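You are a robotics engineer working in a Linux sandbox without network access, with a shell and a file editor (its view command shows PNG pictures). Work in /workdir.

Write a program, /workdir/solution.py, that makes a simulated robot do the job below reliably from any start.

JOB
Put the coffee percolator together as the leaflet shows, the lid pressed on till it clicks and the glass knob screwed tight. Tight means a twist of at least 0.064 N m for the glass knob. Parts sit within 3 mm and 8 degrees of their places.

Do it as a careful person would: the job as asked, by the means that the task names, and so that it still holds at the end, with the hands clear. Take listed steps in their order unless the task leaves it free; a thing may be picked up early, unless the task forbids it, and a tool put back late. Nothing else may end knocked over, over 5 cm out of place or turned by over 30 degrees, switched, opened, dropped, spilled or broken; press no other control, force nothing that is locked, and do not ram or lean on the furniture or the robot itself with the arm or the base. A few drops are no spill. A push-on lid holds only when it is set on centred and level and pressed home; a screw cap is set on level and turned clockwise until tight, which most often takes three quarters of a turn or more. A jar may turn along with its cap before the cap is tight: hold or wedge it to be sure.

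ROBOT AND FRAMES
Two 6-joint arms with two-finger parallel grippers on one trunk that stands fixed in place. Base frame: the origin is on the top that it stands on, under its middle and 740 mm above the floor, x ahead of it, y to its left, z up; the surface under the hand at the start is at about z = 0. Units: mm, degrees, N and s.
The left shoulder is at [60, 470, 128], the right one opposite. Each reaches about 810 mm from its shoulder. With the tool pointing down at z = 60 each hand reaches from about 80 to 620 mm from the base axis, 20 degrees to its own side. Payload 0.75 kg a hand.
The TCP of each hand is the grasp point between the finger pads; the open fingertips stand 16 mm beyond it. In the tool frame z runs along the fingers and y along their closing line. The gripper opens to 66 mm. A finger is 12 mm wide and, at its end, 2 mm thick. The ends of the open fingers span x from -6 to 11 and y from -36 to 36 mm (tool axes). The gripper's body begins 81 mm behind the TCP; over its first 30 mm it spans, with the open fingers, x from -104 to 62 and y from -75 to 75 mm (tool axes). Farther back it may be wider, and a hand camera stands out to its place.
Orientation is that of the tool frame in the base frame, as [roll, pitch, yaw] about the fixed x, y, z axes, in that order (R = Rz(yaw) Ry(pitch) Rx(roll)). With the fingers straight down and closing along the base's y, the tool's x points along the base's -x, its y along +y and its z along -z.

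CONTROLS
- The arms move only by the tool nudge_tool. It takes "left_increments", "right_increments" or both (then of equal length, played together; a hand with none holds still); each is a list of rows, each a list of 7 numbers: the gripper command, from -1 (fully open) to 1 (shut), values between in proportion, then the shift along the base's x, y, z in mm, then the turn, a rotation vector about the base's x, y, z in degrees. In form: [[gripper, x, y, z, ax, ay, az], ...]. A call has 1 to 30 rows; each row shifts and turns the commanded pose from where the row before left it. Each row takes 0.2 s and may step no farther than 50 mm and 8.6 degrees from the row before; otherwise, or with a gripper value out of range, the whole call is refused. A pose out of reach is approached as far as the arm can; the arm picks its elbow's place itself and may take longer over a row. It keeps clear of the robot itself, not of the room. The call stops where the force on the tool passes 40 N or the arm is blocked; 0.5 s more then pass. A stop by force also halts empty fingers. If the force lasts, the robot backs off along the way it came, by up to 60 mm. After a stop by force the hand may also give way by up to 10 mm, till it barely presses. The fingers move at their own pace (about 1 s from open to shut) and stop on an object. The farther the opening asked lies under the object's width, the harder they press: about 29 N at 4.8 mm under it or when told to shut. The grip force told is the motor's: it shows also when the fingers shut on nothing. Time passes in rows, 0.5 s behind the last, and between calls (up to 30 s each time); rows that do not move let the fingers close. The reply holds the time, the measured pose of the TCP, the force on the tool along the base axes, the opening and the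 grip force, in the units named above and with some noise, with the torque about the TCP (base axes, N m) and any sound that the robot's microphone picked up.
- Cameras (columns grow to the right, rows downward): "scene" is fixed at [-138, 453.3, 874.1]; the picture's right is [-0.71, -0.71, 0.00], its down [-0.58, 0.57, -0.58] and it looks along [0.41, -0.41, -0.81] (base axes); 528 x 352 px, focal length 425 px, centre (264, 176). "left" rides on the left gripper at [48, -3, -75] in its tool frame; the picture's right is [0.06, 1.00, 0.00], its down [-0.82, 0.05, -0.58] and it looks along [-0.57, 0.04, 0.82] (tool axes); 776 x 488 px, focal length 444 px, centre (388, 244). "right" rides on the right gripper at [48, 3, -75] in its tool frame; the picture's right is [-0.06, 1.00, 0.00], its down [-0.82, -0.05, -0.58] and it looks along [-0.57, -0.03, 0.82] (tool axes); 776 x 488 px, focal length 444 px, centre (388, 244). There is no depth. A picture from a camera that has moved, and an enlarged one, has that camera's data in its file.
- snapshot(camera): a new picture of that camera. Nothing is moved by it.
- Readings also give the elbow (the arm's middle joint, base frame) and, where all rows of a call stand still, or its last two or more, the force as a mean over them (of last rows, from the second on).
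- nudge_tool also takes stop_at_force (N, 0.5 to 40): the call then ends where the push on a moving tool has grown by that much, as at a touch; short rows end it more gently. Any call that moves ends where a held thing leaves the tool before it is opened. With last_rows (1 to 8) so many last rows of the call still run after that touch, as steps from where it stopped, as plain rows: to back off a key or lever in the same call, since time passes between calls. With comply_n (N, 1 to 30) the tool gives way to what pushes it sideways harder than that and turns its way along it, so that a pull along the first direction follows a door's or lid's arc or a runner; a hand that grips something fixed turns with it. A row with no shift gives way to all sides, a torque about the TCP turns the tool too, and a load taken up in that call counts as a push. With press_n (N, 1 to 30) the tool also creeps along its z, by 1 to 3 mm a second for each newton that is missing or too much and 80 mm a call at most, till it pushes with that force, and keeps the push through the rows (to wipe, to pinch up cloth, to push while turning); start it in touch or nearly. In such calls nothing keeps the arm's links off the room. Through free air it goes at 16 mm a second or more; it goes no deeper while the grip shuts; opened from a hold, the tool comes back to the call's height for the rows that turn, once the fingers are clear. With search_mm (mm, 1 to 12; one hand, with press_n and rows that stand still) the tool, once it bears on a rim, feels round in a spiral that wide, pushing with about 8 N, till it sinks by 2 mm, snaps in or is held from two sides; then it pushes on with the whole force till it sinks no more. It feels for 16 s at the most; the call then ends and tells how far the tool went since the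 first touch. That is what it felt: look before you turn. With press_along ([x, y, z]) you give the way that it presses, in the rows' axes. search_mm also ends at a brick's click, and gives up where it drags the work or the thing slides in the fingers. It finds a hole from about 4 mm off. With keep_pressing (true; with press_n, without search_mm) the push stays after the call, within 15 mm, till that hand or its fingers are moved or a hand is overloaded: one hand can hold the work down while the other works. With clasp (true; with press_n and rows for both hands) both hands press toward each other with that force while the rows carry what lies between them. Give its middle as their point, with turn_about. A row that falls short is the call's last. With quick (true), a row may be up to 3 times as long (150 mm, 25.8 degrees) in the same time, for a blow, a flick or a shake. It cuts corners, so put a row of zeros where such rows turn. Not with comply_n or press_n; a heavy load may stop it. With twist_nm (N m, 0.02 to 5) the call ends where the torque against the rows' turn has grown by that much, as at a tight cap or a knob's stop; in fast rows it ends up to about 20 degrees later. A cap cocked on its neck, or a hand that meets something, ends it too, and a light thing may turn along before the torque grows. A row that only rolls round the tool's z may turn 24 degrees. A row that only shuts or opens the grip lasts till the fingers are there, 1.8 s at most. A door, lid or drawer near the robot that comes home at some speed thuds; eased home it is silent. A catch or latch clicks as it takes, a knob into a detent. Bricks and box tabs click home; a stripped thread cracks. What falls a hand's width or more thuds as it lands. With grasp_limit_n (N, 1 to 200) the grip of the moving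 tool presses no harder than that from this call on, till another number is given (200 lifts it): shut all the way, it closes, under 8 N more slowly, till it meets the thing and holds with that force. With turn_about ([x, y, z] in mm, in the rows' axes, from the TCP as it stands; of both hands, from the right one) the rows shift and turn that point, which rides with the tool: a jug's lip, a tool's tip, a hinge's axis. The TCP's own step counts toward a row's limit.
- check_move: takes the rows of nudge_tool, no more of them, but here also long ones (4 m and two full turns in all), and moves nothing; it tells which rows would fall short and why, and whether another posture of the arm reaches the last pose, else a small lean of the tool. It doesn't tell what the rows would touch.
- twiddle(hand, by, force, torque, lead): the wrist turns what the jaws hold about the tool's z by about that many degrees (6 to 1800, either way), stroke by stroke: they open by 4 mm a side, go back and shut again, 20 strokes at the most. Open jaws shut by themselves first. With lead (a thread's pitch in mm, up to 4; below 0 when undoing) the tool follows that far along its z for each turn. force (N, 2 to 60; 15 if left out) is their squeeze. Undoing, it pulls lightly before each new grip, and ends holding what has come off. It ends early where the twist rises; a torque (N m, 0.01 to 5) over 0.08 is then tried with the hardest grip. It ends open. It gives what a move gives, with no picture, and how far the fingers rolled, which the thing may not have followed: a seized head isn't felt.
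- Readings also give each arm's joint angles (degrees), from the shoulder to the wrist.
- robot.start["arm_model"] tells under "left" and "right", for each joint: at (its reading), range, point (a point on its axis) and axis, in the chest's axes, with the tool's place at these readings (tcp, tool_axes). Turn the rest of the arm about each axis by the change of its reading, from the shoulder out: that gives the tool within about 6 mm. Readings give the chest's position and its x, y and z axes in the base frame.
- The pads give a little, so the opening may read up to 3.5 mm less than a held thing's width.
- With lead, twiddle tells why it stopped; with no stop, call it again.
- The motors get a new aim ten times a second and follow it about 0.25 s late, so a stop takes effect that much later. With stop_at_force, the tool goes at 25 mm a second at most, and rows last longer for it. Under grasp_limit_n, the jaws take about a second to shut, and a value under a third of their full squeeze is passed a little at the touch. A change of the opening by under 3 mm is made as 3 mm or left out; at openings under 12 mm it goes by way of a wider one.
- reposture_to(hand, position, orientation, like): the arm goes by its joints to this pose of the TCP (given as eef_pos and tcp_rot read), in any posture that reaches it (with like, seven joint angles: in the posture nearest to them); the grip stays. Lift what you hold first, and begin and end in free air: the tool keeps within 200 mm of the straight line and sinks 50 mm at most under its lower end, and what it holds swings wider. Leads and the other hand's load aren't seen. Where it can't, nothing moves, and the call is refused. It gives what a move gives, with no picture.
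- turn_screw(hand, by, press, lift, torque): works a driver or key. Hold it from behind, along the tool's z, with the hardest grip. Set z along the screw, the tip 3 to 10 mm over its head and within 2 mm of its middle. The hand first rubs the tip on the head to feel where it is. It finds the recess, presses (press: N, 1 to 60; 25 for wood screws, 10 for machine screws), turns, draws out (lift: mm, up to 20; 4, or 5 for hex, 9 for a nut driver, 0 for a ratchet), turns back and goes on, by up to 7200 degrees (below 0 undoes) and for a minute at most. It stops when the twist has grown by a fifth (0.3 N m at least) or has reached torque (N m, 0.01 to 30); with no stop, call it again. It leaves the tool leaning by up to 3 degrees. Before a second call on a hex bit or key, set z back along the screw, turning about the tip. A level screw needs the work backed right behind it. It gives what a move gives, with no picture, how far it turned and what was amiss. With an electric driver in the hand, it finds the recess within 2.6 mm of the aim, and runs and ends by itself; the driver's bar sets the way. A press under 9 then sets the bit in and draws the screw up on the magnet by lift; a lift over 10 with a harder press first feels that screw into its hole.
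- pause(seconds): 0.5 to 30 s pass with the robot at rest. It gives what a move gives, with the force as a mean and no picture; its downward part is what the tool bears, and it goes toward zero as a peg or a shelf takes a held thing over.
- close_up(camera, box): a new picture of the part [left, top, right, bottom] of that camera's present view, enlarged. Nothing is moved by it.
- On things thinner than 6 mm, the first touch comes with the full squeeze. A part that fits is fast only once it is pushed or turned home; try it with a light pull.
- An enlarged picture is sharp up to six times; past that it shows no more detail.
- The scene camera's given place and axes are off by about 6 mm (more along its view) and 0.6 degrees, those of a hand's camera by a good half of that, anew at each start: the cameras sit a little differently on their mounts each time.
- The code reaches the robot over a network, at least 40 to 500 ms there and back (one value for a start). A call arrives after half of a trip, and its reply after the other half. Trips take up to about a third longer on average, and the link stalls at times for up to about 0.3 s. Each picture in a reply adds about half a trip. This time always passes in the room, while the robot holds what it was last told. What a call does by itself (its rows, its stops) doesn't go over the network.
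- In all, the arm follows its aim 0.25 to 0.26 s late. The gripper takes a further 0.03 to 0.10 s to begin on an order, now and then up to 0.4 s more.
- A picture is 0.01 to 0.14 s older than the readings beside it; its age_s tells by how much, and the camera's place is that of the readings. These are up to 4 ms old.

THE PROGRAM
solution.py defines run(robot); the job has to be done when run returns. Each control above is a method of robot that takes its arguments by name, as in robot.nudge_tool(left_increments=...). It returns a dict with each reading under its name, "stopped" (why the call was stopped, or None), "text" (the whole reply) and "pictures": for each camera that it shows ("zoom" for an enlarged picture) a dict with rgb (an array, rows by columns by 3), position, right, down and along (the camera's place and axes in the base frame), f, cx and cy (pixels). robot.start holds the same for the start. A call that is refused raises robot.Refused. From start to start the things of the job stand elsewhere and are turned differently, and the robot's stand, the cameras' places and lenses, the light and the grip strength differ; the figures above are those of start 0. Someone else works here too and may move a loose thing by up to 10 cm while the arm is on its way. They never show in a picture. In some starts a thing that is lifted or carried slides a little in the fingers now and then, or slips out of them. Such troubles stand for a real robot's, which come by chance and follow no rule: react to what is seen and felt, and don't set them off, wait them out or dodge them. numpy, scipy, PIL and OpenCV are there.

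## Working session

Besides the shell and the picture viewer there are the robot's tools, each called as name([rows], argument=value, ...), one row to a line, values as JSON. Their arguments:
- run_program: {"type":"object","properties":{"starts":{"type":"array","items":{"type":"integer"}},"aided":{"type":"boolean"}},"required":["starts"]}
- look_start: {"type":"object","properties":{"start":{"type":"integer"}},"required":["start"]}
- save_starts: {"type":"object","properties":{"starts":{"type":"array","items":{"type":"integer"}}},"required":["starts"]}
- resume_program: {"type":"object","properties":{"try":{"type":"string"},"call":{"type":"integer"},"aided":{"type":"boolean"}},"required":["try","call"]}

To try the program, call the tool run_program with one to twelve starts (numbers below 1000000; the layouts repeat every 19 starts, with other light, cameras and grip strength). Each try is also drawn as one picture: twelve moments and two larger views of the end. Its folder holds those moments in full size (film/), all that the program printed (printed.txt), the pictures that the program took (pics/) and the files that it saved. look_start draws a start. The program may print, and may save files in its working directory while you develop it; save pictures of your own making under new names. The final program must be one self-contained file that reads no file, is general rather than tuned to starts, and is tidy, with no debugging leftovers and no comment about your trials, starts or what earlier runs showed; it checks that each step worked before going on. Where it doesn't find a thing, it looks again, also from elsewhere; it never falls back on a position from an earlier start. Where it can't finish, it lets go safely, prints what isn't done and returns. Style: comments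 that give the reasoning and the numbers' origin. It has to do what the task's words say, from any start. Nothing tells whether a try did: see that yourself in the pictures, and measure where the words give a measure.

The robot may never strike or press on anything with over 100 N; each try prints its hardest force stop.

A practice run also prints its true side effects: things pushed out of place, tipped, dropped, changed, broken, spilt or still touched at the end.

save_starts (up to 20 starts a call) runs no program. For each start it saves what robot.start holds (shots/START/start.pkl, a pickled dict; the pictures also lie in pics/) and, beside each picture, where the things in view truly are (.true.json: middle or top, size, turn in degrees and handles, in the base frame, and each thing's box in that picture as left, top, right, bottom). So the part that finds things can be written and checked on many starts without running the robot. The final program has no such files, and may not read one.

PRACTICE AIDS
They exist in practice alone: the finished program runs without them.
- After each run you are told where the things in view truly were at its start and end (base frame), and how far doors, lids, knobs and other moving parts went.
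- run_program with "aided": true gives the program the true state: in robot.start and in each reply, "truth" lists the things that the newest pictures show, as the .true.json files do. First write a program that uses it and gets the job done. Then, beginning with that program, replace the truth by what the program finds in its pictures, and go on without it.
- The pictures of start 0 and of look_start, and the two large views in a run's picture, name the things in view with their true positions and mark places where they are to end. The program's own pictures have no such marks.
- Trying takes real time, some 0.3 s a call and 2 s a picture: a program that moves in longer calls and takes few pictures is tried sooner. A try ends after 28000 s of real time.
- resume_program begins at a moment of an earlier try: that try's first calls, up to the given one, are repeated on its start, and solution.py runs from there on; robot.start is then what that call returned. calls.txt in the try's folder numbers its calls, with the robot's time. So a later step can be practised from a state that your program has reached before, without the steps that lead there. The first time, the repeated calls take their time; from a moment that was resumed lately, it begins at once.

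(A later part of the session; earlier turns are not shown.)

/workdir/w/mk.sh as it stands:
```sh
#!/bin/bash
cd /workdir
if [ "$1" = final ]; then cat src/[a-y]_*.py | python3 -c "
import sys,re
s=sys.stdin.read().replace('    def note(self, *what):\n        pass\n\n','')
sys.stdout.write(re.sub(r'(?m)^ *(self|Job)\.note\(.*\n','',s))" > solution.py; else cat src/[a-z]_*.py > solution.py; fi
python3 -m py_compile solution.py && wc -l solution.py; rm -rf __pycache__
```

run_program(starts=[147,148,149,150,151,152,153,154,155,156,157,158])

```text
start 147: the program ran to its end; ended at 1293 s after 618 calls; force stops 0; side effects: none; picture: runs/061_start147/film.png
truly, at the start (base frame, mm): percolator pot middle [210.0, -47.0, 68.0], turned -23.0 degrees; pump stem middle [283.0, 167.0, 73.0], turned -74.0 degrees; coil spring middle [119.0, 125.0, 13.0], turned -75.0 degrees; coffee basket middle [122.0, -238.0, 26.0], turned -90.0 degrees; mesh filter middle [92.0, 212.0, 13.0], turned 14.0 degrees; water spreader middle [211.0, 238.0, 15.0], turned -74.0 degrees; percolator lid middle [274.0, -252.0, 21.0], turned -10.0 degrees; glass knob middle [145.0, -332.0, 21.0], turned 11.0 degrees; percolator leaflet middle [466.0, -40.0, 133.0], turned -87.0 degrees; pump tray middle [188.0, 192.0, 7.0], turned -74.0 degrees; basket tray middle [195.0, -270.0, 6.0], turned -90.0 degrees
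truly, at the end (base frame, mm): percolator pot middle [211.0, -43.0, 68.0], turned -28.0 degrees; pump stem middle [205.0, -40.0, 72.0], turned -103.0 degrees; coffee basket middle [205.0, -40.0, 93.0], turned -14.0 degrees; mesh filter middle [205.0, -40.0, 83.0], turned 108.0 degrees; water spreader middle [205.0, -40.0, 119.0], turned 135.0 degrees; percolator lid middle [205.0, -39.0, 143.0], turned 9.0 degrees; glass knob middle [205.0, -39.0, 169.0], turned 48.0 degrees; pump tray middle [188.0, 192.0, 7.0], turned -74.0 degrees; basket tray middle [195.0, -270.0, 6.0], turned -90.0 degrees; percolator leaflet middle [466.0, -40.0, 133.0], turned -87.0 degrees
With the spreader: the left arm was stopped: stopped in row 8 (left hand): the held thing left the tool; the commanded pose is now the measured one.
With the spreader: the left arm was stopped: stopped in row 10 (left hand): the held thing left the tool; the commanded pose is now the measured one.
With the knob: the knob is not where it was.
The percolator is put together, the lid clicked home and the knob tight.

start 148: the program ran to its end; ended at 857 s after 469 calls; force stops 0; side effects: none; picture: runs/061_start148/film.png
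truly, at the start (base frame, mm): percolator pot middle [281.0, -35.0, 68.0], turned -119.0 degrees; pump stem middle [381.0, 167.0, 73.0], turned -87.0 degrees; coffee basket middle [238.0, -237.0, 26.0], turned -91.0 degrees; mesh filter middle [218.0, 241.0, 13.0], turned -87.0 degrees; water spreader middle [327.0, 253.0, 15.0], turned -87.0 degrees; percolator lid middle [372.0, -271.0, 21.0], turned -91.0 degrees; glass knob middle [378.0, -382.0, 18.0], turned -156.0 degrees; pump tray middle [294.0, 213.0, 7.0], turned -87.0 degrees; basket tray middle [310.0, -270.0, 6.0], turned -91.0 degrees; percolator leaflet middle [562.0, -78.0, 133.0], turned -89.0 degrees
truly, at the end (base frame, mm): percolator pot middle [283.0, -34.0, 68.0], turned -118.0 degrees; pump stem middle [286.0, -30.0, 72.0], turned -108.0 degrees; coffee basket middle [286.0, -30.0, 93.0], turned 174.0 degrees; water spreader middle [286.0, -30.0, 119.0], turned 143.0 degrees; percolator lid middle [286.0, -28.0, 143.0], turned -60.0 degrees; glass knob middle [286.0, -28.0, 169.0], turned -115.0 degrees; pump tray middle [294.0, 213.0, 7.0], turned -87.0 degrees; basket tray middle [310.0, -270.0, 6.0], turned -91.0 degrees
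The percolator is put together, the lid clicked home and the knob tight.

start 149: the program ran to its end; ended at 959 s after 494 calls; force stops 0; side effects: none; picture: runs/061_start149/film.png
truly, at the start (base frame, mm): percolator pot middle [227.0, 14.0, 68.0], turned -151.0 degrees; pump stem middle [326.0, 198.0, 73.0], turned -98.0 degrees; coil spring middle [158.0, 203.0, 13.0], turned -102.0 degrees; coffee basket middle [141.0, -232.0, 26.0], turned 32.0 degrees; mesh filter middle [178.0, 301.0, 13.0], turned -98.0 degrees; water spreader middle [288.0, 292.0, 15.0], turned -98.0 degrees; percolator lid middle [276.0, -214.0, 21.0], turned -91.0 degrees; glass knob middle [199.0, -339.0, 16.0], turned 34.0 degrees; pump tray middle [248.0, 259.0, 7.0], turned -98.0 degrees; percolator leaflet middle [535.0, 42.0, 133.0], turned -84.0 degrees; basket tray middle [214.0, -213.0, 6.0], turned -91.0 degrees
truly, at the end (base frame, mm): percolator pot middle [224.0, 18.0, 68.0], turned -158.0 degrees; pump stem middle [230.0, 20.0, 72.0], turned -131.0 degrees; coffee basket middle [230.0, 21.0, 93.0], turned -67.0 degrees; water spreader middle [230.0, 21.0, 119.0], turned -91.0 degrees; percolator lid middle [230.0, 21.0, 143.0], turned 161.0 degrees; glass knob middle [230.0, 21.0, 169.0], turned 50.0 degrees; basket tray middle [214.0, -213.0, 6.0], turned -91.0 degrees; pump tray middle [248.0, 259.0, 7.0], turned -98.0 degrees
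With the spring: the spring is not where it was.
The percolator is put together, the lid clicked home and the knob tight.

start 150: the program ran to its end; ended at 1073 s after 599 calls; force stops 0; side effects: none; picture: runs/061_start150/film.png
truly, at the start (base frame, mm): percolator pot middle [255.0, 7.0, 68.0], turned -55.0 degrees; pump stem middle [333.0, 214.0, 73.0], turned -98.0 degrees; coil spring middle [159.0, 247.0, 13.0], turned -35.0 degrees; coffee basket middle [189.0, -199.0, 26.0], turned -90.0 degrees; mesh filter middle [187.0, 318.0, 13.0], turned -98.0 degrees; water spreader middle [296.0, 308.0, 15.0], turned -98.0 degrees; percolator lid middle [324.0, -233.0, 21.0], turned -90.0 degrees; glass knob middle [179.0, -306.0, 21.0], turned -162.0 degrees; pump tray middle [256.0, 276.0, 7.0], turned -98.0 degrees; percolator leaflet middle [529.0, -25.0, 133.0], turned -86.0 degrees; basket tray middle [262.0, -232.0, 6.0], turned -90.0 degrees
truly, at the end (base frame, mm): percolator pot middle [253.0, 13.0, 68.0], turned -61.0 degrees; pump stem middle [250.0, 18.0, 72.0], turned -133.0 degrees; coffee basket middle [250.0, 18.0, 93.0], turned 163.0 degrees; mesh filter middle [250.0, 18.0, 83.0], turned -1.0 degrees; water spreader middle [250.0, 18.0, 119.0], turned 151.0 degrees; percolator lid middle [250.0, 19.0, 143.0], turned 156.0 degrees; glass knob middle [250.0, 19.0, 169.0], turned -53.0 degrees; pump tray middle [256.0, 275.0, 7.0], turned -98.0 degrees; basket tray middle [262.0, -232.0, 6.0], turned -90.0 degrees
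With the spreader: the left arm was stopped: stopped in row 1 (left hand): the held thing left the tool; the commanded pose is now the measured one.
With the lid: the lid is not where it was.
With the knob: the right arm was stopped: stopped in row 6 (right hand): the held thing left the tool; the commanded pose is now the measured one.
The percolator is put together, the lid clicked home and the knob tight.

start 151: the program ran to its end; ended at 756 s after 435 calls; force stops 0; side effects: none; picture: runs/061_start151/film.png
truly, at the start (base frame, mm): percolator pot middle [266.0, -58.0, 68.0], turned -20.0 degrees; pump stem middle [387.0, 179.0, 73.0], turned -96.0 degrees; coil spring middle [215.0, 187.0, 13.0], turned 5.0 degrees; coffee basket middle [198.0, -263.0, 26.0], turned 19.0 degrees; mesh filter middle [236.0, 254.0, 13.0], turned 69.0 degrees; water spreader middle [347.0, 272.0, 15.0], turned -96.0 degrees; percolator lid middle [353.0, -265.0, 21.0], turned 73.0 degrees; glass knob middle [329.0, -381.0, 18.0], turned -171.0 degrees; percolator leaflet middle [578.0, -59.0, 133.0], turned -91.0 degrees; pump tray middle [308.0, 238.0, 7.0], turned -96.0 degrees; basket tray middle [278.0, -267.0, 6.0], turned -93.0 degrees
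truly, at the end (base frame, mm): percolator pot middle [264.0, -56.0, 68.0], turned -24.0 degrees; pump stem middle [257.0, -53.0, 72.0], turned -128.0 degrees; coffee basket middle [257.0, -53.0, 93.0], turned -82.0 degrees; water spreader middle [258.0, -53.0, 119.0], turned 103.0 degrees; percolator lid middle [258.0, -53.0, 143.0], turned 98.0 degrees; glass knob middle [258.0, -53.0, 169.0], turned 17.0 degrees; basket tray middle [278.0, -267.0, 6.0], turned -93.0 degrees; pump tray middle [308.0, 238.0, 7.0], turned -96.0 degrees
The percolator is put together, the lid clicked home and the knob tight.

start 152: the program ran to its end; ended at 772 s after 439 calls; force stops 0; side effects: none; picture: runs/061_start152/film.png
truly, at the start (base frame, mm): percolator pot middle [200.0, 15.0, 68.0], turned -92.0 degrees; pump stem middle [349.0, 201.0, 73.0], turned -91.0 degrees; coil spring middle [294.0, 213.0, 13.0], turned 109.0 degrees; coffee basket middle [169.0, -176.0, 26.0], turned -34.0 degrees; mesh filter middle [184.0, 244.0, 13.0], turned -84.0 degrees; water spreader middle [300.0, 289.0, 15.0], turned -91.0 degrees; percolator lid middle [307.0, -220.0, 21.0], turned -90.0 degrees; glass knob middle [174.0, -338.0, 16.0], turned -144.0 degrees; basket tray middle [245.0, -220.0, 6.0], turned -90.0 degrees; percolator leaflet middle [531.0, 12.0, 133.0], turned -94.0 degrees; pump tray middle [264.0, 252.0, 7.0], turned -91.0 degrees
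truly, at the end (base frame, mm): percolator pot middle [196.0, 21.0, 68.0], turned -100.0 degrees; coffee basket middle [197.0, 27.0, 93.0], turned -125.0 degrees; water spreader middle [197.0, 27.0, 119.0], turned 136.0 degrees; percolator lid middle [197.0, 27.0, 143.0], turned 171.0 degrees; glass knob middle [197.0, 27.0, 169.0], turned -148.0 degrees; basket tray middle [245.0, -220.0, 6.0], turned -90.0 degrees; pump tray middle [265.0, 252.0, 7.0], turned -91.0 degrees
The percolator is put together, the lid clicked home and the knob tight.

start 153: the program ran to its end; ended at 877 s after 484 calls; force stops 0; side effects: none; picture: runs/061_start153/film.png
truly, at the start (base frame, mm): percolator pot middle [229.0, -33.0, 68.0], turned -33.0 degrees; pump stem middle [339.0, 175.0, 73.0], turned -85.0 degrees; coil spring middle [162.0, 127.0, 13.0], turned -2.0 degrees; coffee basket middle [172.0, -238.0, 26.0], turned -90.0 degrees; mesh filter middle [156.0, 250.0, 13.0], turned -158.0 degrees; water spreader middle [281.0, 258.0, 15.0], turned -85.0 degrees; percolator lid middle [319.0, -235.0, 21.0], turned 47.0 degrees; glass knob middle [180.0, -389.0, 16.0], turned -99.0 degrees; percolator leaflet middle [523.0, -54.0, 133.0], turned -92.0 degrees; pump tray middle [250.0, 217.0, 7.0], turned -85.0 degrees; basket tray middle [245.0, -270.0, 6.0], turned -90.0 degrees
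truly, at the end (base frame, mm): percolator pot middle [229.0, -30.0, 68.0], turned -35.0 degrees; pump stem middle [223.0, -26.0, 72.0], turned -108.0 degrees; coil spring middle [223.0, -25.0, 64.0], turned -3.0 degrees; coffee basket middle [223.0, -26.0, 93.0], turned 169.0 degrees; water spreader middle [223.0, -26.0, 119.0], turned 130.0 degrees; percolator lid middle [223.0, -26.0, 143.0], turned 71.0 degrees; glass knob middle [223.0, -26.0, 169.0], turned -84.0 degrees; pump tray middle [250.0, 217.0, 7.0], turned -85.0 degrees; basket tray middle [245.0, -270.0, 6.0], turned -90.0 degrees
The percolator is put together, the lid clicked home and the knob tight.

start 154: the program ran to its end; ended at 876 s after 456 calls; force stops 0; side effects: none; picture: runs/061_start154/film.png
truly, at the start (base frame, mm): percolator pot middle [274.0, -51.0, 68.0], turned 32.0 degrees; pump stem middle [393.0, 167.0, 73.0], turned -95.0 degrees; coil spring middle [250.0, 171.0, 13.0], turned -47.0 degrees; coffee basket middle [187.0, -266.0, 26.0], turned -82.0 degrees; mesh filter middle [240.0, 262.0, 13.0], turned -95.0 degrees; water spreader middle [350.0, 259.0, 15.0], turned -95.0 degrees; percolator lid middle [325.0, -278.0, 21.0], turned -82.0 degrees; glass knob middle [220.0, -345.0, 21.0], turned -148.0 degrees; pump tray middle [312.0, 224.0, 7.0], turned -95.0 degrees; basket tray middle [264.0, -287.0, 6.0], turned -82.0 degrees; percolator leaflet middle [577.0, -54.0, 133.0], turned -87.0 degrees
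truly, at the end (base frame, mm): percolator pot middle [275.0, -50.0, 68.0], turned 30.0 degrees; pump stem middle [269.0, -53.0, 72.0], turned -124.0 degrees; coffee basket middle [268.0, -54.0, 93.0], turned 178.0 degrees; water spreader middle [269.0, -53.0, 119.0], turned 110.0 degrees; percolator lid middle [269.0, -53.0, 143.0], turned 169.0 degrees; glass knob middle [269.0, -53.0, 169.0], turned -116.0 degrees; basket tray middle [264.0, -287.0, 6.0], turned -82.0 degrees; pump tray middle [312.0, 224.0, 7.0], turned -95.0 degrees
The percolator is put together, the lid clicked home and the knob tight.

start 155: the program ran to its end; ended at 764 s after 435 calls; force stops 0; side effects: none; picture: runs/061_start155/film.png
truly, at the start (base frame, mm): percolator pot middle [189.0, 12.0, 68.0], turned 23.0 degrees; pump stem middle [278.0, 207.0, 73.0], turned -90.0 degrees; coil spring middle [132.0, 195.0, 13.0], turned 25.0 degrees; coffee basket middle [98.0, -175.0, 26.0], turned -94.0 degrees; mesh filter middle [115.0, 267.0, 13.0], turned 171.0 degrees; water spreader middle [228.0, 295.0, 15.0], turned -90.0 degrees; percolator lid middle [228.0, -180.0, 21.0], turned -80.0 degrees; glass knob middle [154.0, -333.0, 16.0], turned 143.0 degrees; percolator leaflet middle [465.0, 143.0, 133.0], turned -87.0 degrees; pump tray middle [193.0, 257.0, 7.0], turned -90.0 degrees; basket tray middle [169.0, -212.0, 6.0], turned -94.0 degrees
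truly, at the end (base frame, mm): percolator pot middle [187.0, 15.0, 68.0], turned 19.0 degrees; coffee basket middle [182.0, 12.0, 93.0], turned -46.0 degrees; water spreader middle [182.0, 12.0, 119.0], turned 116.0 degrees; percolator lid middle [181.0, 13.0, 143.0], turned -69.0 degrees; glass knob middle [181.0, 13.0, 169.0], turned 141.0 degrees; basket tray middle [169.0, -212.0, 6.0], turned -94.0 degrees; pump tray middle [193.0, 257.0, 7.0], turned -90.0 degrees; percolator leaflet middle [465.0, 143.0, 133.0], turned -87.0 degrees
The percolator is put together, the lid clicked home and the knob tight.

start 156: the program ran to its end; ended at 812 s after 443 calls; force stops 0; side effects: none; picture: runs/061_start156/film.png
truly, at the start (base frame, mm): percolator pot middle [302.0, -22.0, 68.0], turned -19.0 degrees; pump stem middle [381.0, 212.0, 73.0], turned -92.0 degrees; coffee basket middle [206.0, -208.0, 26.0], turned 98.0 degrees; mesh filter middle [224.0, 299.0, 13.0], turned -92.0 degrees; water spreader middle [334.0, 302.0, 15.0], turned -92.0 degrees; percolator lid middle [337.0, -198.0, 21.0], turned 103.0 degrees; glass knob middle [233.0, -336.0, 18.0], turned 25.0 degrees; pump tray middle [297.0, 265.0, 7.0], turned -92.0 degrees; basket tray middle [294.0, -224.0, 6.0], turned -88.0 degrees; percolator leaflet middle [572.0, 0.0, 133.0], turned -92.0 degrees
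truly, at the end (base frame, mm): percolator pot middle [301.0, -22.0, 68.0], turned -21.0 degrees; coffee basket middle [295.0, -21.0, 93.0], turned 171.0 degrees; water spreader middle [295.0, -21.0, 119.0], turned 113.0 degrees; percolator lid middle [295.0, -20.0, 143.0], turned 89.0 degrees; glass knob middle [295.0, -20.0, 169.0], turned 30.0 degrees; basket tray middle [294.0, -224.0, 6.0], turned -88.0 degrees; pump tray middle [298.0, 265.0, 7.0], turned -92.0 degrees
The percolator is put together, the lid clicked home and the knob tight.

start 157: the program ran to its end; ended at 862 s after 492 calls; force stops 0; side effects: none; picture: runs/061_start157/film.png
truly, at the start (base frame, mm): percolator pot middle [178.0, -54.0, 68.0], turned 21.0 degrees; pump stem middle [283.0, 142.0, 73.0], turned -88.0 degrees; coil spring middle [161.0, 141.0, 13.0], turned 87.0 degrees; coffee basket middle [129.0, -236.0, 26.0], turned -92.0 degrees; mesh filter middle [121.0, 219.0, 13.0], turned -88.0 degrees; water spreader middle [231.0, 229.0, 15.0], turned -88.0 degrees; percolator lid middle [277.0, -253.0, 21.0], turned -72.0 degrees; glass knob middle [120.0, -327.0, 21.0], turned -75.0 degrees; percolator leaflet middle [475.0, 57.0, 133.0], turned -93.0 degrees; pump tray middle [197.0, 189.0, 7.0], turned -88.0 degrees; basket tray middle [201.0, -271.0, 6.0], turned -92.0 degrees
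truly, at the end (base frame, mm): percolator pot middle [175.0, -52.0, 68.0], turned 15.0 degrees; pump stem middle [169.0, -55.0, 72.0], turned 94.0 degrees; coil spring middle [169.0, -55.0, 64.0], turned 46.0 degrees; coffee basket middle [169.0, -55.0, 93.0], turned -18.0 degrees; water spreader middle [169.0, -55.0, 119.0], turned 128.0 degrees; percolator lid middle [169.0, -53.0, 143.0], turned -83.0 degrees; glass knob middle [169.0, -53.0, 169.0], turned -94.0 degrees; basket tray middle [201.0, -271.0, 6.0], turned -92.0 degrees; pump tray middle [197.0, 189.0, 7.0], turned -88.0 degrees; percolator leaflet middle [475.0, 57.0, 133.0], turned -93.0 degrees
With the lid: the right arm was stopped: stopped in row 8 (right hand): the held thing left the tool; the commanded pose is now the measured one.
The percolator is put together, the lid clicked home and the knob tight.

start 158: the program ran to its end; ended at 766 s after 420 calls; force stops 0; side effects: none; picture: runs/061_start158/film.png
truly, at the start (base frame, mm): percolator pot middle [256.0, 5.0, 68.0], turned -148.0 degrees; pump stem middle [331.0, 225.0, 73.0], turned -87.0 degrees; coffee basket middle [188.0, -223.0, 26.0], turned -88.0 degrees; mesh filter middle [170.0, 226.0, 13.0], turned 119.0 degrees; water spreader middle [276.0, 310.0, 15.0], turned -87.0 degrees; percolator lid middle [325.0, -250.0, 21.0], turned -88.0 degrees; glass knob middle [183.0, -316.0, 21.0], turned 134.0 degrees; pump tray middle [243.0, 270.0, 7.0], turned -87.0 degrees; percolator leaflet middle [529.0, -23.0, 133.0], turned -93.0 degrees; basket tray middle [263.0, -253.0, 6.0], turned -88.0 degrees
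truly, at the end (base frame, mm): percolator pot middle [256.0, 15.0, 68.0], turned -155.0 degrees; coffee basket middle [261.0, 19.0, 93.0], turned 166.0 degrees; water spreader middle [262.0, 18.0, 119.0], turned 117.0 degrees; percolator lid middle [262.0, 18.0, 143.0], turned -67.0 degrees; glass knob middle [262.0, 18.0, 169.0], turned 158.0 degrees; pump tray middle [243.0, 270.0, 7.0], turned -87.0 degrees; basket tray middle [263.0, -253.0, 6.0], turned -88.0 degrees
The percolator is put together, the lid clicked home and the knob tight.
```

```bash
cd /workdir && wc -l solution.py && ls runs | tail -3 && for s in $(seq 147 158); do echo "--- $s $(for p in stem spring basket filter spreader lid knob; do echo -n "$p:$(grep -c "$p miss" runs/061_start$s/log.txt) "; done)"; grep "rolled" runs/061_start$s/log.txt | tail -1 | cut -c1-120; grep "knob seated" runs/061_start$s/log.txt | tail -1 | cut -c1-200; done
```

```text
1656 solution.py
061_start156
061_start157
061_start158
--- 147 stem:1 spring:1 basket:1 filter:1 spreader:1 lid:1 knob:1 
    rolled 15 0.44 [-0.16, -0.08, 0.44] [204.92 -38.14 152.87]
    knob seated (array([-0.01, -0.  ,  0.06]), np.float64(0.11599843338114045), np.float64(0.951464423516018)) ['snap'] True
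--- 148 stem:1 spring:1 basket:1 filter:1 spreader:1 lid:1 knob:1 
    rolled 17 0.47 [-0.24, -0.14, 0.47] [277.43 -31.02 155.07]
    knob seated (array([ 0.  , -0.15,  0.1 ]), np.float64(0.4035981416526713), np.float64(0.9280769108720782)) ['snap'] True
--- 149 stem:1 spring:1 basket:1 filter:1 spreader:1 lid:1 knob:1 
    rolled -5 0.08 [-0.19, -0.01, 0.08] [224.75  18.5  153.12]
    knob seated (array([ 0.  , -0.01,  0.09]), np.float64(0.3140711178790129), np.float64(0.9047619047619048)) ['snap'] True
--- 150 stem:1 spring:1 basket:1 filter:1 spreader:1 lid:1 knob:1 
    rolled -8 0.38 [0.15, -0.12, 0.38] [248.46  27.25 151.11]
    knob seated (array([ 0.  , -0.05,  0.08]), np.float64(0.10182107592205344), np.float64(0.9523809523809523)) ['snap'] True
--- 151 stem:1 spring:1 basket:1 filter:1 spreader:1 lid:1 knob:1 
    rolled 10 0.26 [-0.16, -0.09, 0.26] [261.15 -54.41 153.66]
    knob seated (array([-0.05, -0.03,  0.07]), np.float64(0.2360459752227627), np.float64(0.9682539682539683)) ['snap'] True
--- 152 stem:1 spring:1 basket:2 filter:1 spreader:1 lid:1 knob:1 
    rolled 1 0.3 [0.68, 0.1, 0.3] [193.48  28.84 153.33]
    knob seated (array([-0.07, -0.07,  0.07]), np.float64(0.27280507625195183), np.float64(0.9523809523809523)) ['snap'] True
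--- 153 stem:1 spring:1 basket:1 filter:1 spreader:1 lid:1 knob:2 
    rolled -9 0.52 [-0.1, 0.03, 0.52] [225.75 -24.59 155.26]
    knob seated (array([-0.01, -0.1 ,  0.23]), np.float64(0.12713573526134447), np.float64(0.9592687610514511)) ['snap'] True
--- 154 stem:1 spring:1 basket:1 filter:2 spreader:1 lid:1 knob:1 
    rolled -14 0.45 [-0.23, -0.01, 0.45] [267.59 -48.99 152.82]
    knob seated (array([-0.02, -0.03, -0.07]), np.float64(0.15359853051066574), np.float64(0.9365079365079365)) ['snap'] True
--- 155 stem:1 spring:1 basket:1 filter:1 spreader:1 lid:1 knob:1 
    rolled 14 0.39 [0.49, 0.03, 0.39] [188.83   8.77 152.64]
    knob seated (array([ 0.07, -0.05,  0.13]), np.float64(0.3642204342250131), np.float64(0.9365079365079365)) ['snap'] True
--- 156 stem:1 spring:1 basket:1 filter:1 spreader:1 lid:1 knob:1 
    rolled 5 0.36 [-0.29, -0.09, 0.36] [292.64 -18.12 151.08]
    knob seated (array([ 0.02, -0.  , -0.02]), np.float64(0.11078524743355192), np.float64(0.9603174603174603)) ['snap'] True
--- 157 stem:1 spring:1 basket:2 filter:1 spreader:1 lid:1 knob:1 
    rolled -2 0.57 [-0.32, -0.22, 0.57] [170.73 -52.99 152.46]
    knob seated (array([ 0.01, -0.07,  0.03]), np.float64(0.2652635501245509), np.float64(0.9285714285714286)) ['snap'] True
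--- 158 stem:1 spring:1 basket:1 filter:1 spreader:1 lid:1 knob:1 
    rolled 5 0.55 [0.17, -0.02, 0.55] [269.74  18.42 153.21]
    knob seated (array([-0.06, -0.11,  0.13]), np.float64(0.30948229720840653), np.float64(0.9444444444444444)) ['snap'] True
```

```bash
cd /workdir && grep -v "edge\|pic " runs/061_start149/log.txt | grep "rolled\|>>" | tail -8 | cut -c1-260; for s in 147 150; do echo "--- $s"; grep -v "edge\|pic " runs/061_start$s/log.txt | sed -n '/== pick spreader/,/== pick lid/p' | cut -c1-190 | head -60; done
```

```text
    rolled 24 0.08 [-0.24, -0.28, 0.08] [224.56  18.25 153.31]
    rolled 19 0.09 [-0.53, -0.26, 0.09] [224.57  18.32 153.31]
    rolled 14 0.1 [0.4, 0.05, 0.1] [224.47  18.36 153.23]
    rolled 10 0.16 [-0.23, 0.03, 0.16] [224.46  18.38 153.22]
    rolled 4 0.15 [-0.39, -0.16, 0.15] [224.43  18.45 153.12]
    rolled 0 0.13 [0.17, -0.14, 0.13] [224.39  18.36 153.13]
  >> 485 nudge_tool stopped in row 2 (right hand): the torque grew by the amount asked; the commanded pose is now the measured one stopped in row 2 (right hand): the torque grew by the amount asked; the commanded pose is now the measured one
    rolled -5 0.08 [-0.19, -0.01, 0.08] [224.75  18.5  153.12]
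--- 147
== pick spreader call 258 t 570.5 501.6 cpu 61
    heading -30 35.415217463828526
    sight spreader (array([212.63, 238.16,   5.35]), array([ 0.32, -0.55, -0.15]), array([-0.18, -0.17]), 0.94) pad [212.61 237.97 163.86] w 66.0
    heading -30 40.40726107686607
    sight spreader (array([213.31, 238.35,   5.15]), array([ 0.67,  0.19, -0.19]), array([-0.18, -0.19]), 0.98) pad [211.52 239.47  48.99] w 66.0
    sight spreader (array([213.67, 238.23,   5.24]), array([ 0.36, -0.12,  0.08]), array([-0.24, -0.29]), 0.99) pad [213.65 239.1   20.49] w 44.1
    shut spreader [-0.15 -0.63  0.25]
  >> 273 nudge_tool stopped in row 8 (left hand): the held thing left the tool; the commanded pose is now the measured one stopped in row 8 (left hand): the held thing left the tool; the com
!!  pick spreader the left arm was stopped: stopped in row 8 (left hand): the held thing left the tool; the commanded pose is now the measured one
== recover spreader call 273 t 597.8 501.6 cpu 62
== refind spreader call 276 t 603.9 501.6 cpu 62
votes pot [([204.0, -45.0, -1.0], 1.69, 3)]
votes spreader [([213.0, 240.0, 6.0], 5.31, 6)]
== pick spreader call 308 t 677.6 501.6 cpu 65
    heading -90 34.364343953744665
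    sight spreader (array([213.57, 240.18,   4.8 ]), array([ 0.11,  0.6 , -0.9 ]), array([-0.29, -0.22]), 1.0) pad [212.04 239.72 165.14] w 66.0
    heading -90 39.34831533800999
    sight spreader (array([214.29, 240.26,   4.87]), array([0.72, 0.08, 0.07]), array([-0.37, -0.26]), 1.0) pad [214.35 241.12  48.8 ] w 66.0
    sight spreader (array([214.41, 240.24,   4.95]), array([ 0.12, -0.02,  0.09]), array([-0.44, -0.3 ]), 0.99) pad [214.36 241.17  20.55] w 44.1
    shut spreader [-0.08 -0.39 -0.51]
  >> 324 nudge_tool stopped in row 10 (left hand): the held thing left the tool; the commanded pose is now the measured one stopped in row 10 (left hand): the held thing left the tool; the c
!!  pick spreader the left arm was stopped: stopped in row 10 (left hand): the held thing left the tool; the commanded pose is now the measured one
== recover spreader call 324 t 711.6 501.6 cpu 65
== refind spreader call 327 t 717.1 501.6 cpu 65
votes pot [([204.0, -44.0, -0.0], 1.63, 3)]
votes spreader [([215.0, 241.0, 6.0], 5.37, 6)]
== pick spreader call 360 t 794.5 501.6 cpu 68
    heading -30 20.415460228093004
    sight spreader (array([215.66, 240.89,   5.15]), array([ 0.58, -0.06, -0.54]), array([-0.16, -0.24]), 0.93) pad [214.83 240.5  165.24] w 66.0
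    heading -30 25.407063765177234
    sight spreader (array([216.01, 240.85,   5.46]), array([ 0.35, -0.04,  0.3 ]), array([-0.17, -0.28]), 0.98) pad [215.07 241.9   48.19] w 66.0
    sight spreader (array([216.32, 240.87,   5.26]), array([ 0.3 ,  0.02, -0.2 ]), array([-0.25, -0.27]), 1.0) pad [216.24 241.8   20.15] w 44.1
    shut spreader [ 0.   -0.89  0.31]
== put spreader call 379 t 828.9 501.6 cpu 69
    sight spreader (array([204.65, -45.49, 153.73]), array([ 0.54, -1.19, -0.11]), array([-0.02,  0.67]), 0.91) pad [204.59 -45.05 168.92] w 15.9
    spreader line [204.4  -43.57   0.  ] [ 0.25 -1.91  1.72]
    sight spreader (array([204.14, -43.8 , 147.04]), array([-0.  , -0.01,  0.02]), array([ 0.31, -0.45]), 0.9) pad [204.16 -43.65 162.22] w 15.9
    spreader line [204.48 -43.63   0.  ] [-0.35 -0.18  1.04]
    spreader entered [ 0.29 -0.89  1.52] [-0.3, 0.5, -0.4]
    sight spreader (array([204.63, -44.42, 132.46]), array([-0.14,  0.1 , -0.07]), array([ 0.67, -1.97]), 0.92) pad [204.75 -44.67 147.51] w 15.9
    spreader miss [ 0.15 -0.79  1.45]
    spreader down [-0.51  0.92  0.36] [1.6, -5.0, -0.4]
== fasten spreader call 401 t 866.3 501.6 cpu 69
== inspect spreader call 404 t 871.3 501.6 cpu 69
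    pot [203.78 -43.51   0.43] tip [  0.21   0.44 140.  ]
    sight spreader (array([204.26, -43.56, 108.6 ]), array([ 0.48, -0.05, -1.34]), array([-0.39, -0.21]), 0.9) pad [195.5  -17.11 214.09] w 66.0
    spreader seated (array([ 0.48, -0.05, -1.34]), np.float64(0.44086643572159046), np.float64(0.9043171510424867)) [] False
== pick lid call 411 t 891.2 501.6 cpu 70
--- 150
== pick spreader call 250 t 480.1 418.2 cpu 60
    heading -45 35.274595518429045
    sight spreader (array([289.89, 314.55,   4.46]), array([ 0.49, -0.92, -0.48]), array([ 0.08, -0.2 ]), 0.95) pad [289.33 314.56 163.86] w 65.8
    heading -45 40.271745277307
    sight spreader (array([290.04, 313.32,   4.19]), array([ 0.14, -1.23, -0.27]), array([ 0.16, -0.2 ]), 0.98) pad [288.59 315.48  47.74] w 65.8
    sight spreader (array([289.98, 313.17,   4.21]), array([-0.05, -0.14,  0.02]), array([ 0.16, -0.19]), 0.98) pad [290.24 313.95  19.08] w 43.8
    shut spreader [-0.21 -0.82  0.43]
== put spreader call 266 t 504.5 418.2 cpu 60
  >> 267 nudge_tool stopped in row 1 (left hand): the held thing left the tool; the commanded pose is now the measured one heard: thud | stopped in row 1 (left hand): the held thing left the
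!!  put spreader the left arm was stopped: stopped in row 1 (left hand): the held thing left the tool; the commanded pose is now the measured one
== recover spreader call 267 t 505.7 418.2 cpu 60
== refind spreader call 270 t 510.2 418.2 cpu 60
votes pot [([247.0, 19.0, 1.0], 2.56, 3)]
votes spreader [([291.0, 314.0, 5.0], 5.56, 6), ([275.0, -46.0, 3.0], 0.13, 1), ([254.0, -41.0, 5.0], 0.13, 1)]
== pick spreader call 302 t 574.7 418.2 cpu 63
    heading -105 34.229560421321615
    sight spreader (array([291.42, 313.07,   4.61]), array([ 0.46, -0.55, -0.2 ]), array([-0.11, -0.14]), 1.0) pad [291.81 314.42 164.45] w 66.0
    heading -105 39.22065342102701
    sight spreader (array([291.54, 311.44,   4.17]), array([ 0.12, -1.63, -0.44]), array([ 0.02, -0.08]), 0.99) pad [290.63 311.95  47.86] w 66.0
    sight spreader (array([291.24, 311.19,   4.32]), array([-0.3 , -0.24,  0.15]), array([-0.03, -0.1 ]), 0.97) pad [292.25 312.27  19.63] w 43.9
    shut spreader [-0.66 -0.72  0.45]
== put spreader call 323 t 608.3 418.2 cpu 64
    sight spreader (array([248.36,  15.71, 153.53]), array([ 0.98, -1.32, -0.05]), array([-0.05, -0.34]), 0.9) pad [248.21  16.03 168.52] w 16.2
    spreader line [246.85  18.01   0.01] [ 1.51 -2.3   1.52]
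    sight spreader (array([246.83,  18.35, 144.51]), array([ 0.05, -0.  , -0.06]), array([-0.16, -0.19]), 0.9) pad [246.63  18.72 159.56] w 16.2
    spreader line [246.95  18.03   0.  ] [-0.11  0.32 -1.49]
    spreader entered [ 1.08 -0.47  1.52] [-0.9, 2.1, 0.0]
    sight spreader (array([248.02,  17.58, 132.63]), array([-0.02,  0.02,  0.11]), array([ 0.06, -1.41]), 0.9) pad [247.87  17.62 147.59] w 16.2
    spreader miss [ 1.07 -0.45  1.63]
    spreader down [-0.48  0.02 -0.26] [-0.1, -0.4, 0.5]
== fasten spreader call 340 t 632.1 418.2 cpu 64
== inspect spreader call 343 t 636.9 418.2 cpu 64
    pot [246.46  19.48   0.55] tip [  0.57  -0.77 140.  ]
    sight spreader (array([246.86,  18.23, 108.36]), array([ 0.39, -1.25, -1.69]), array([ 0.09, -0.05]), 0.89) pad [235.4   44.46 215.99] w 66.0
    spreader seated (array([ 0.39, -1.25, -1.69]), np.float64(0.09751719765164328), np.float64(0.8888969102716379)) [] False
== pick lid call 350 t 654.8 418.2 cpu 65
```

```bash
cd /workdir && w/mk.sh final && cmp solution.py w/final_061.py && awk 'length>120' solution.py; grep -n "note\|truth\|DEV\|open(\"" solution.py
```

```text
1520 solution.py
```

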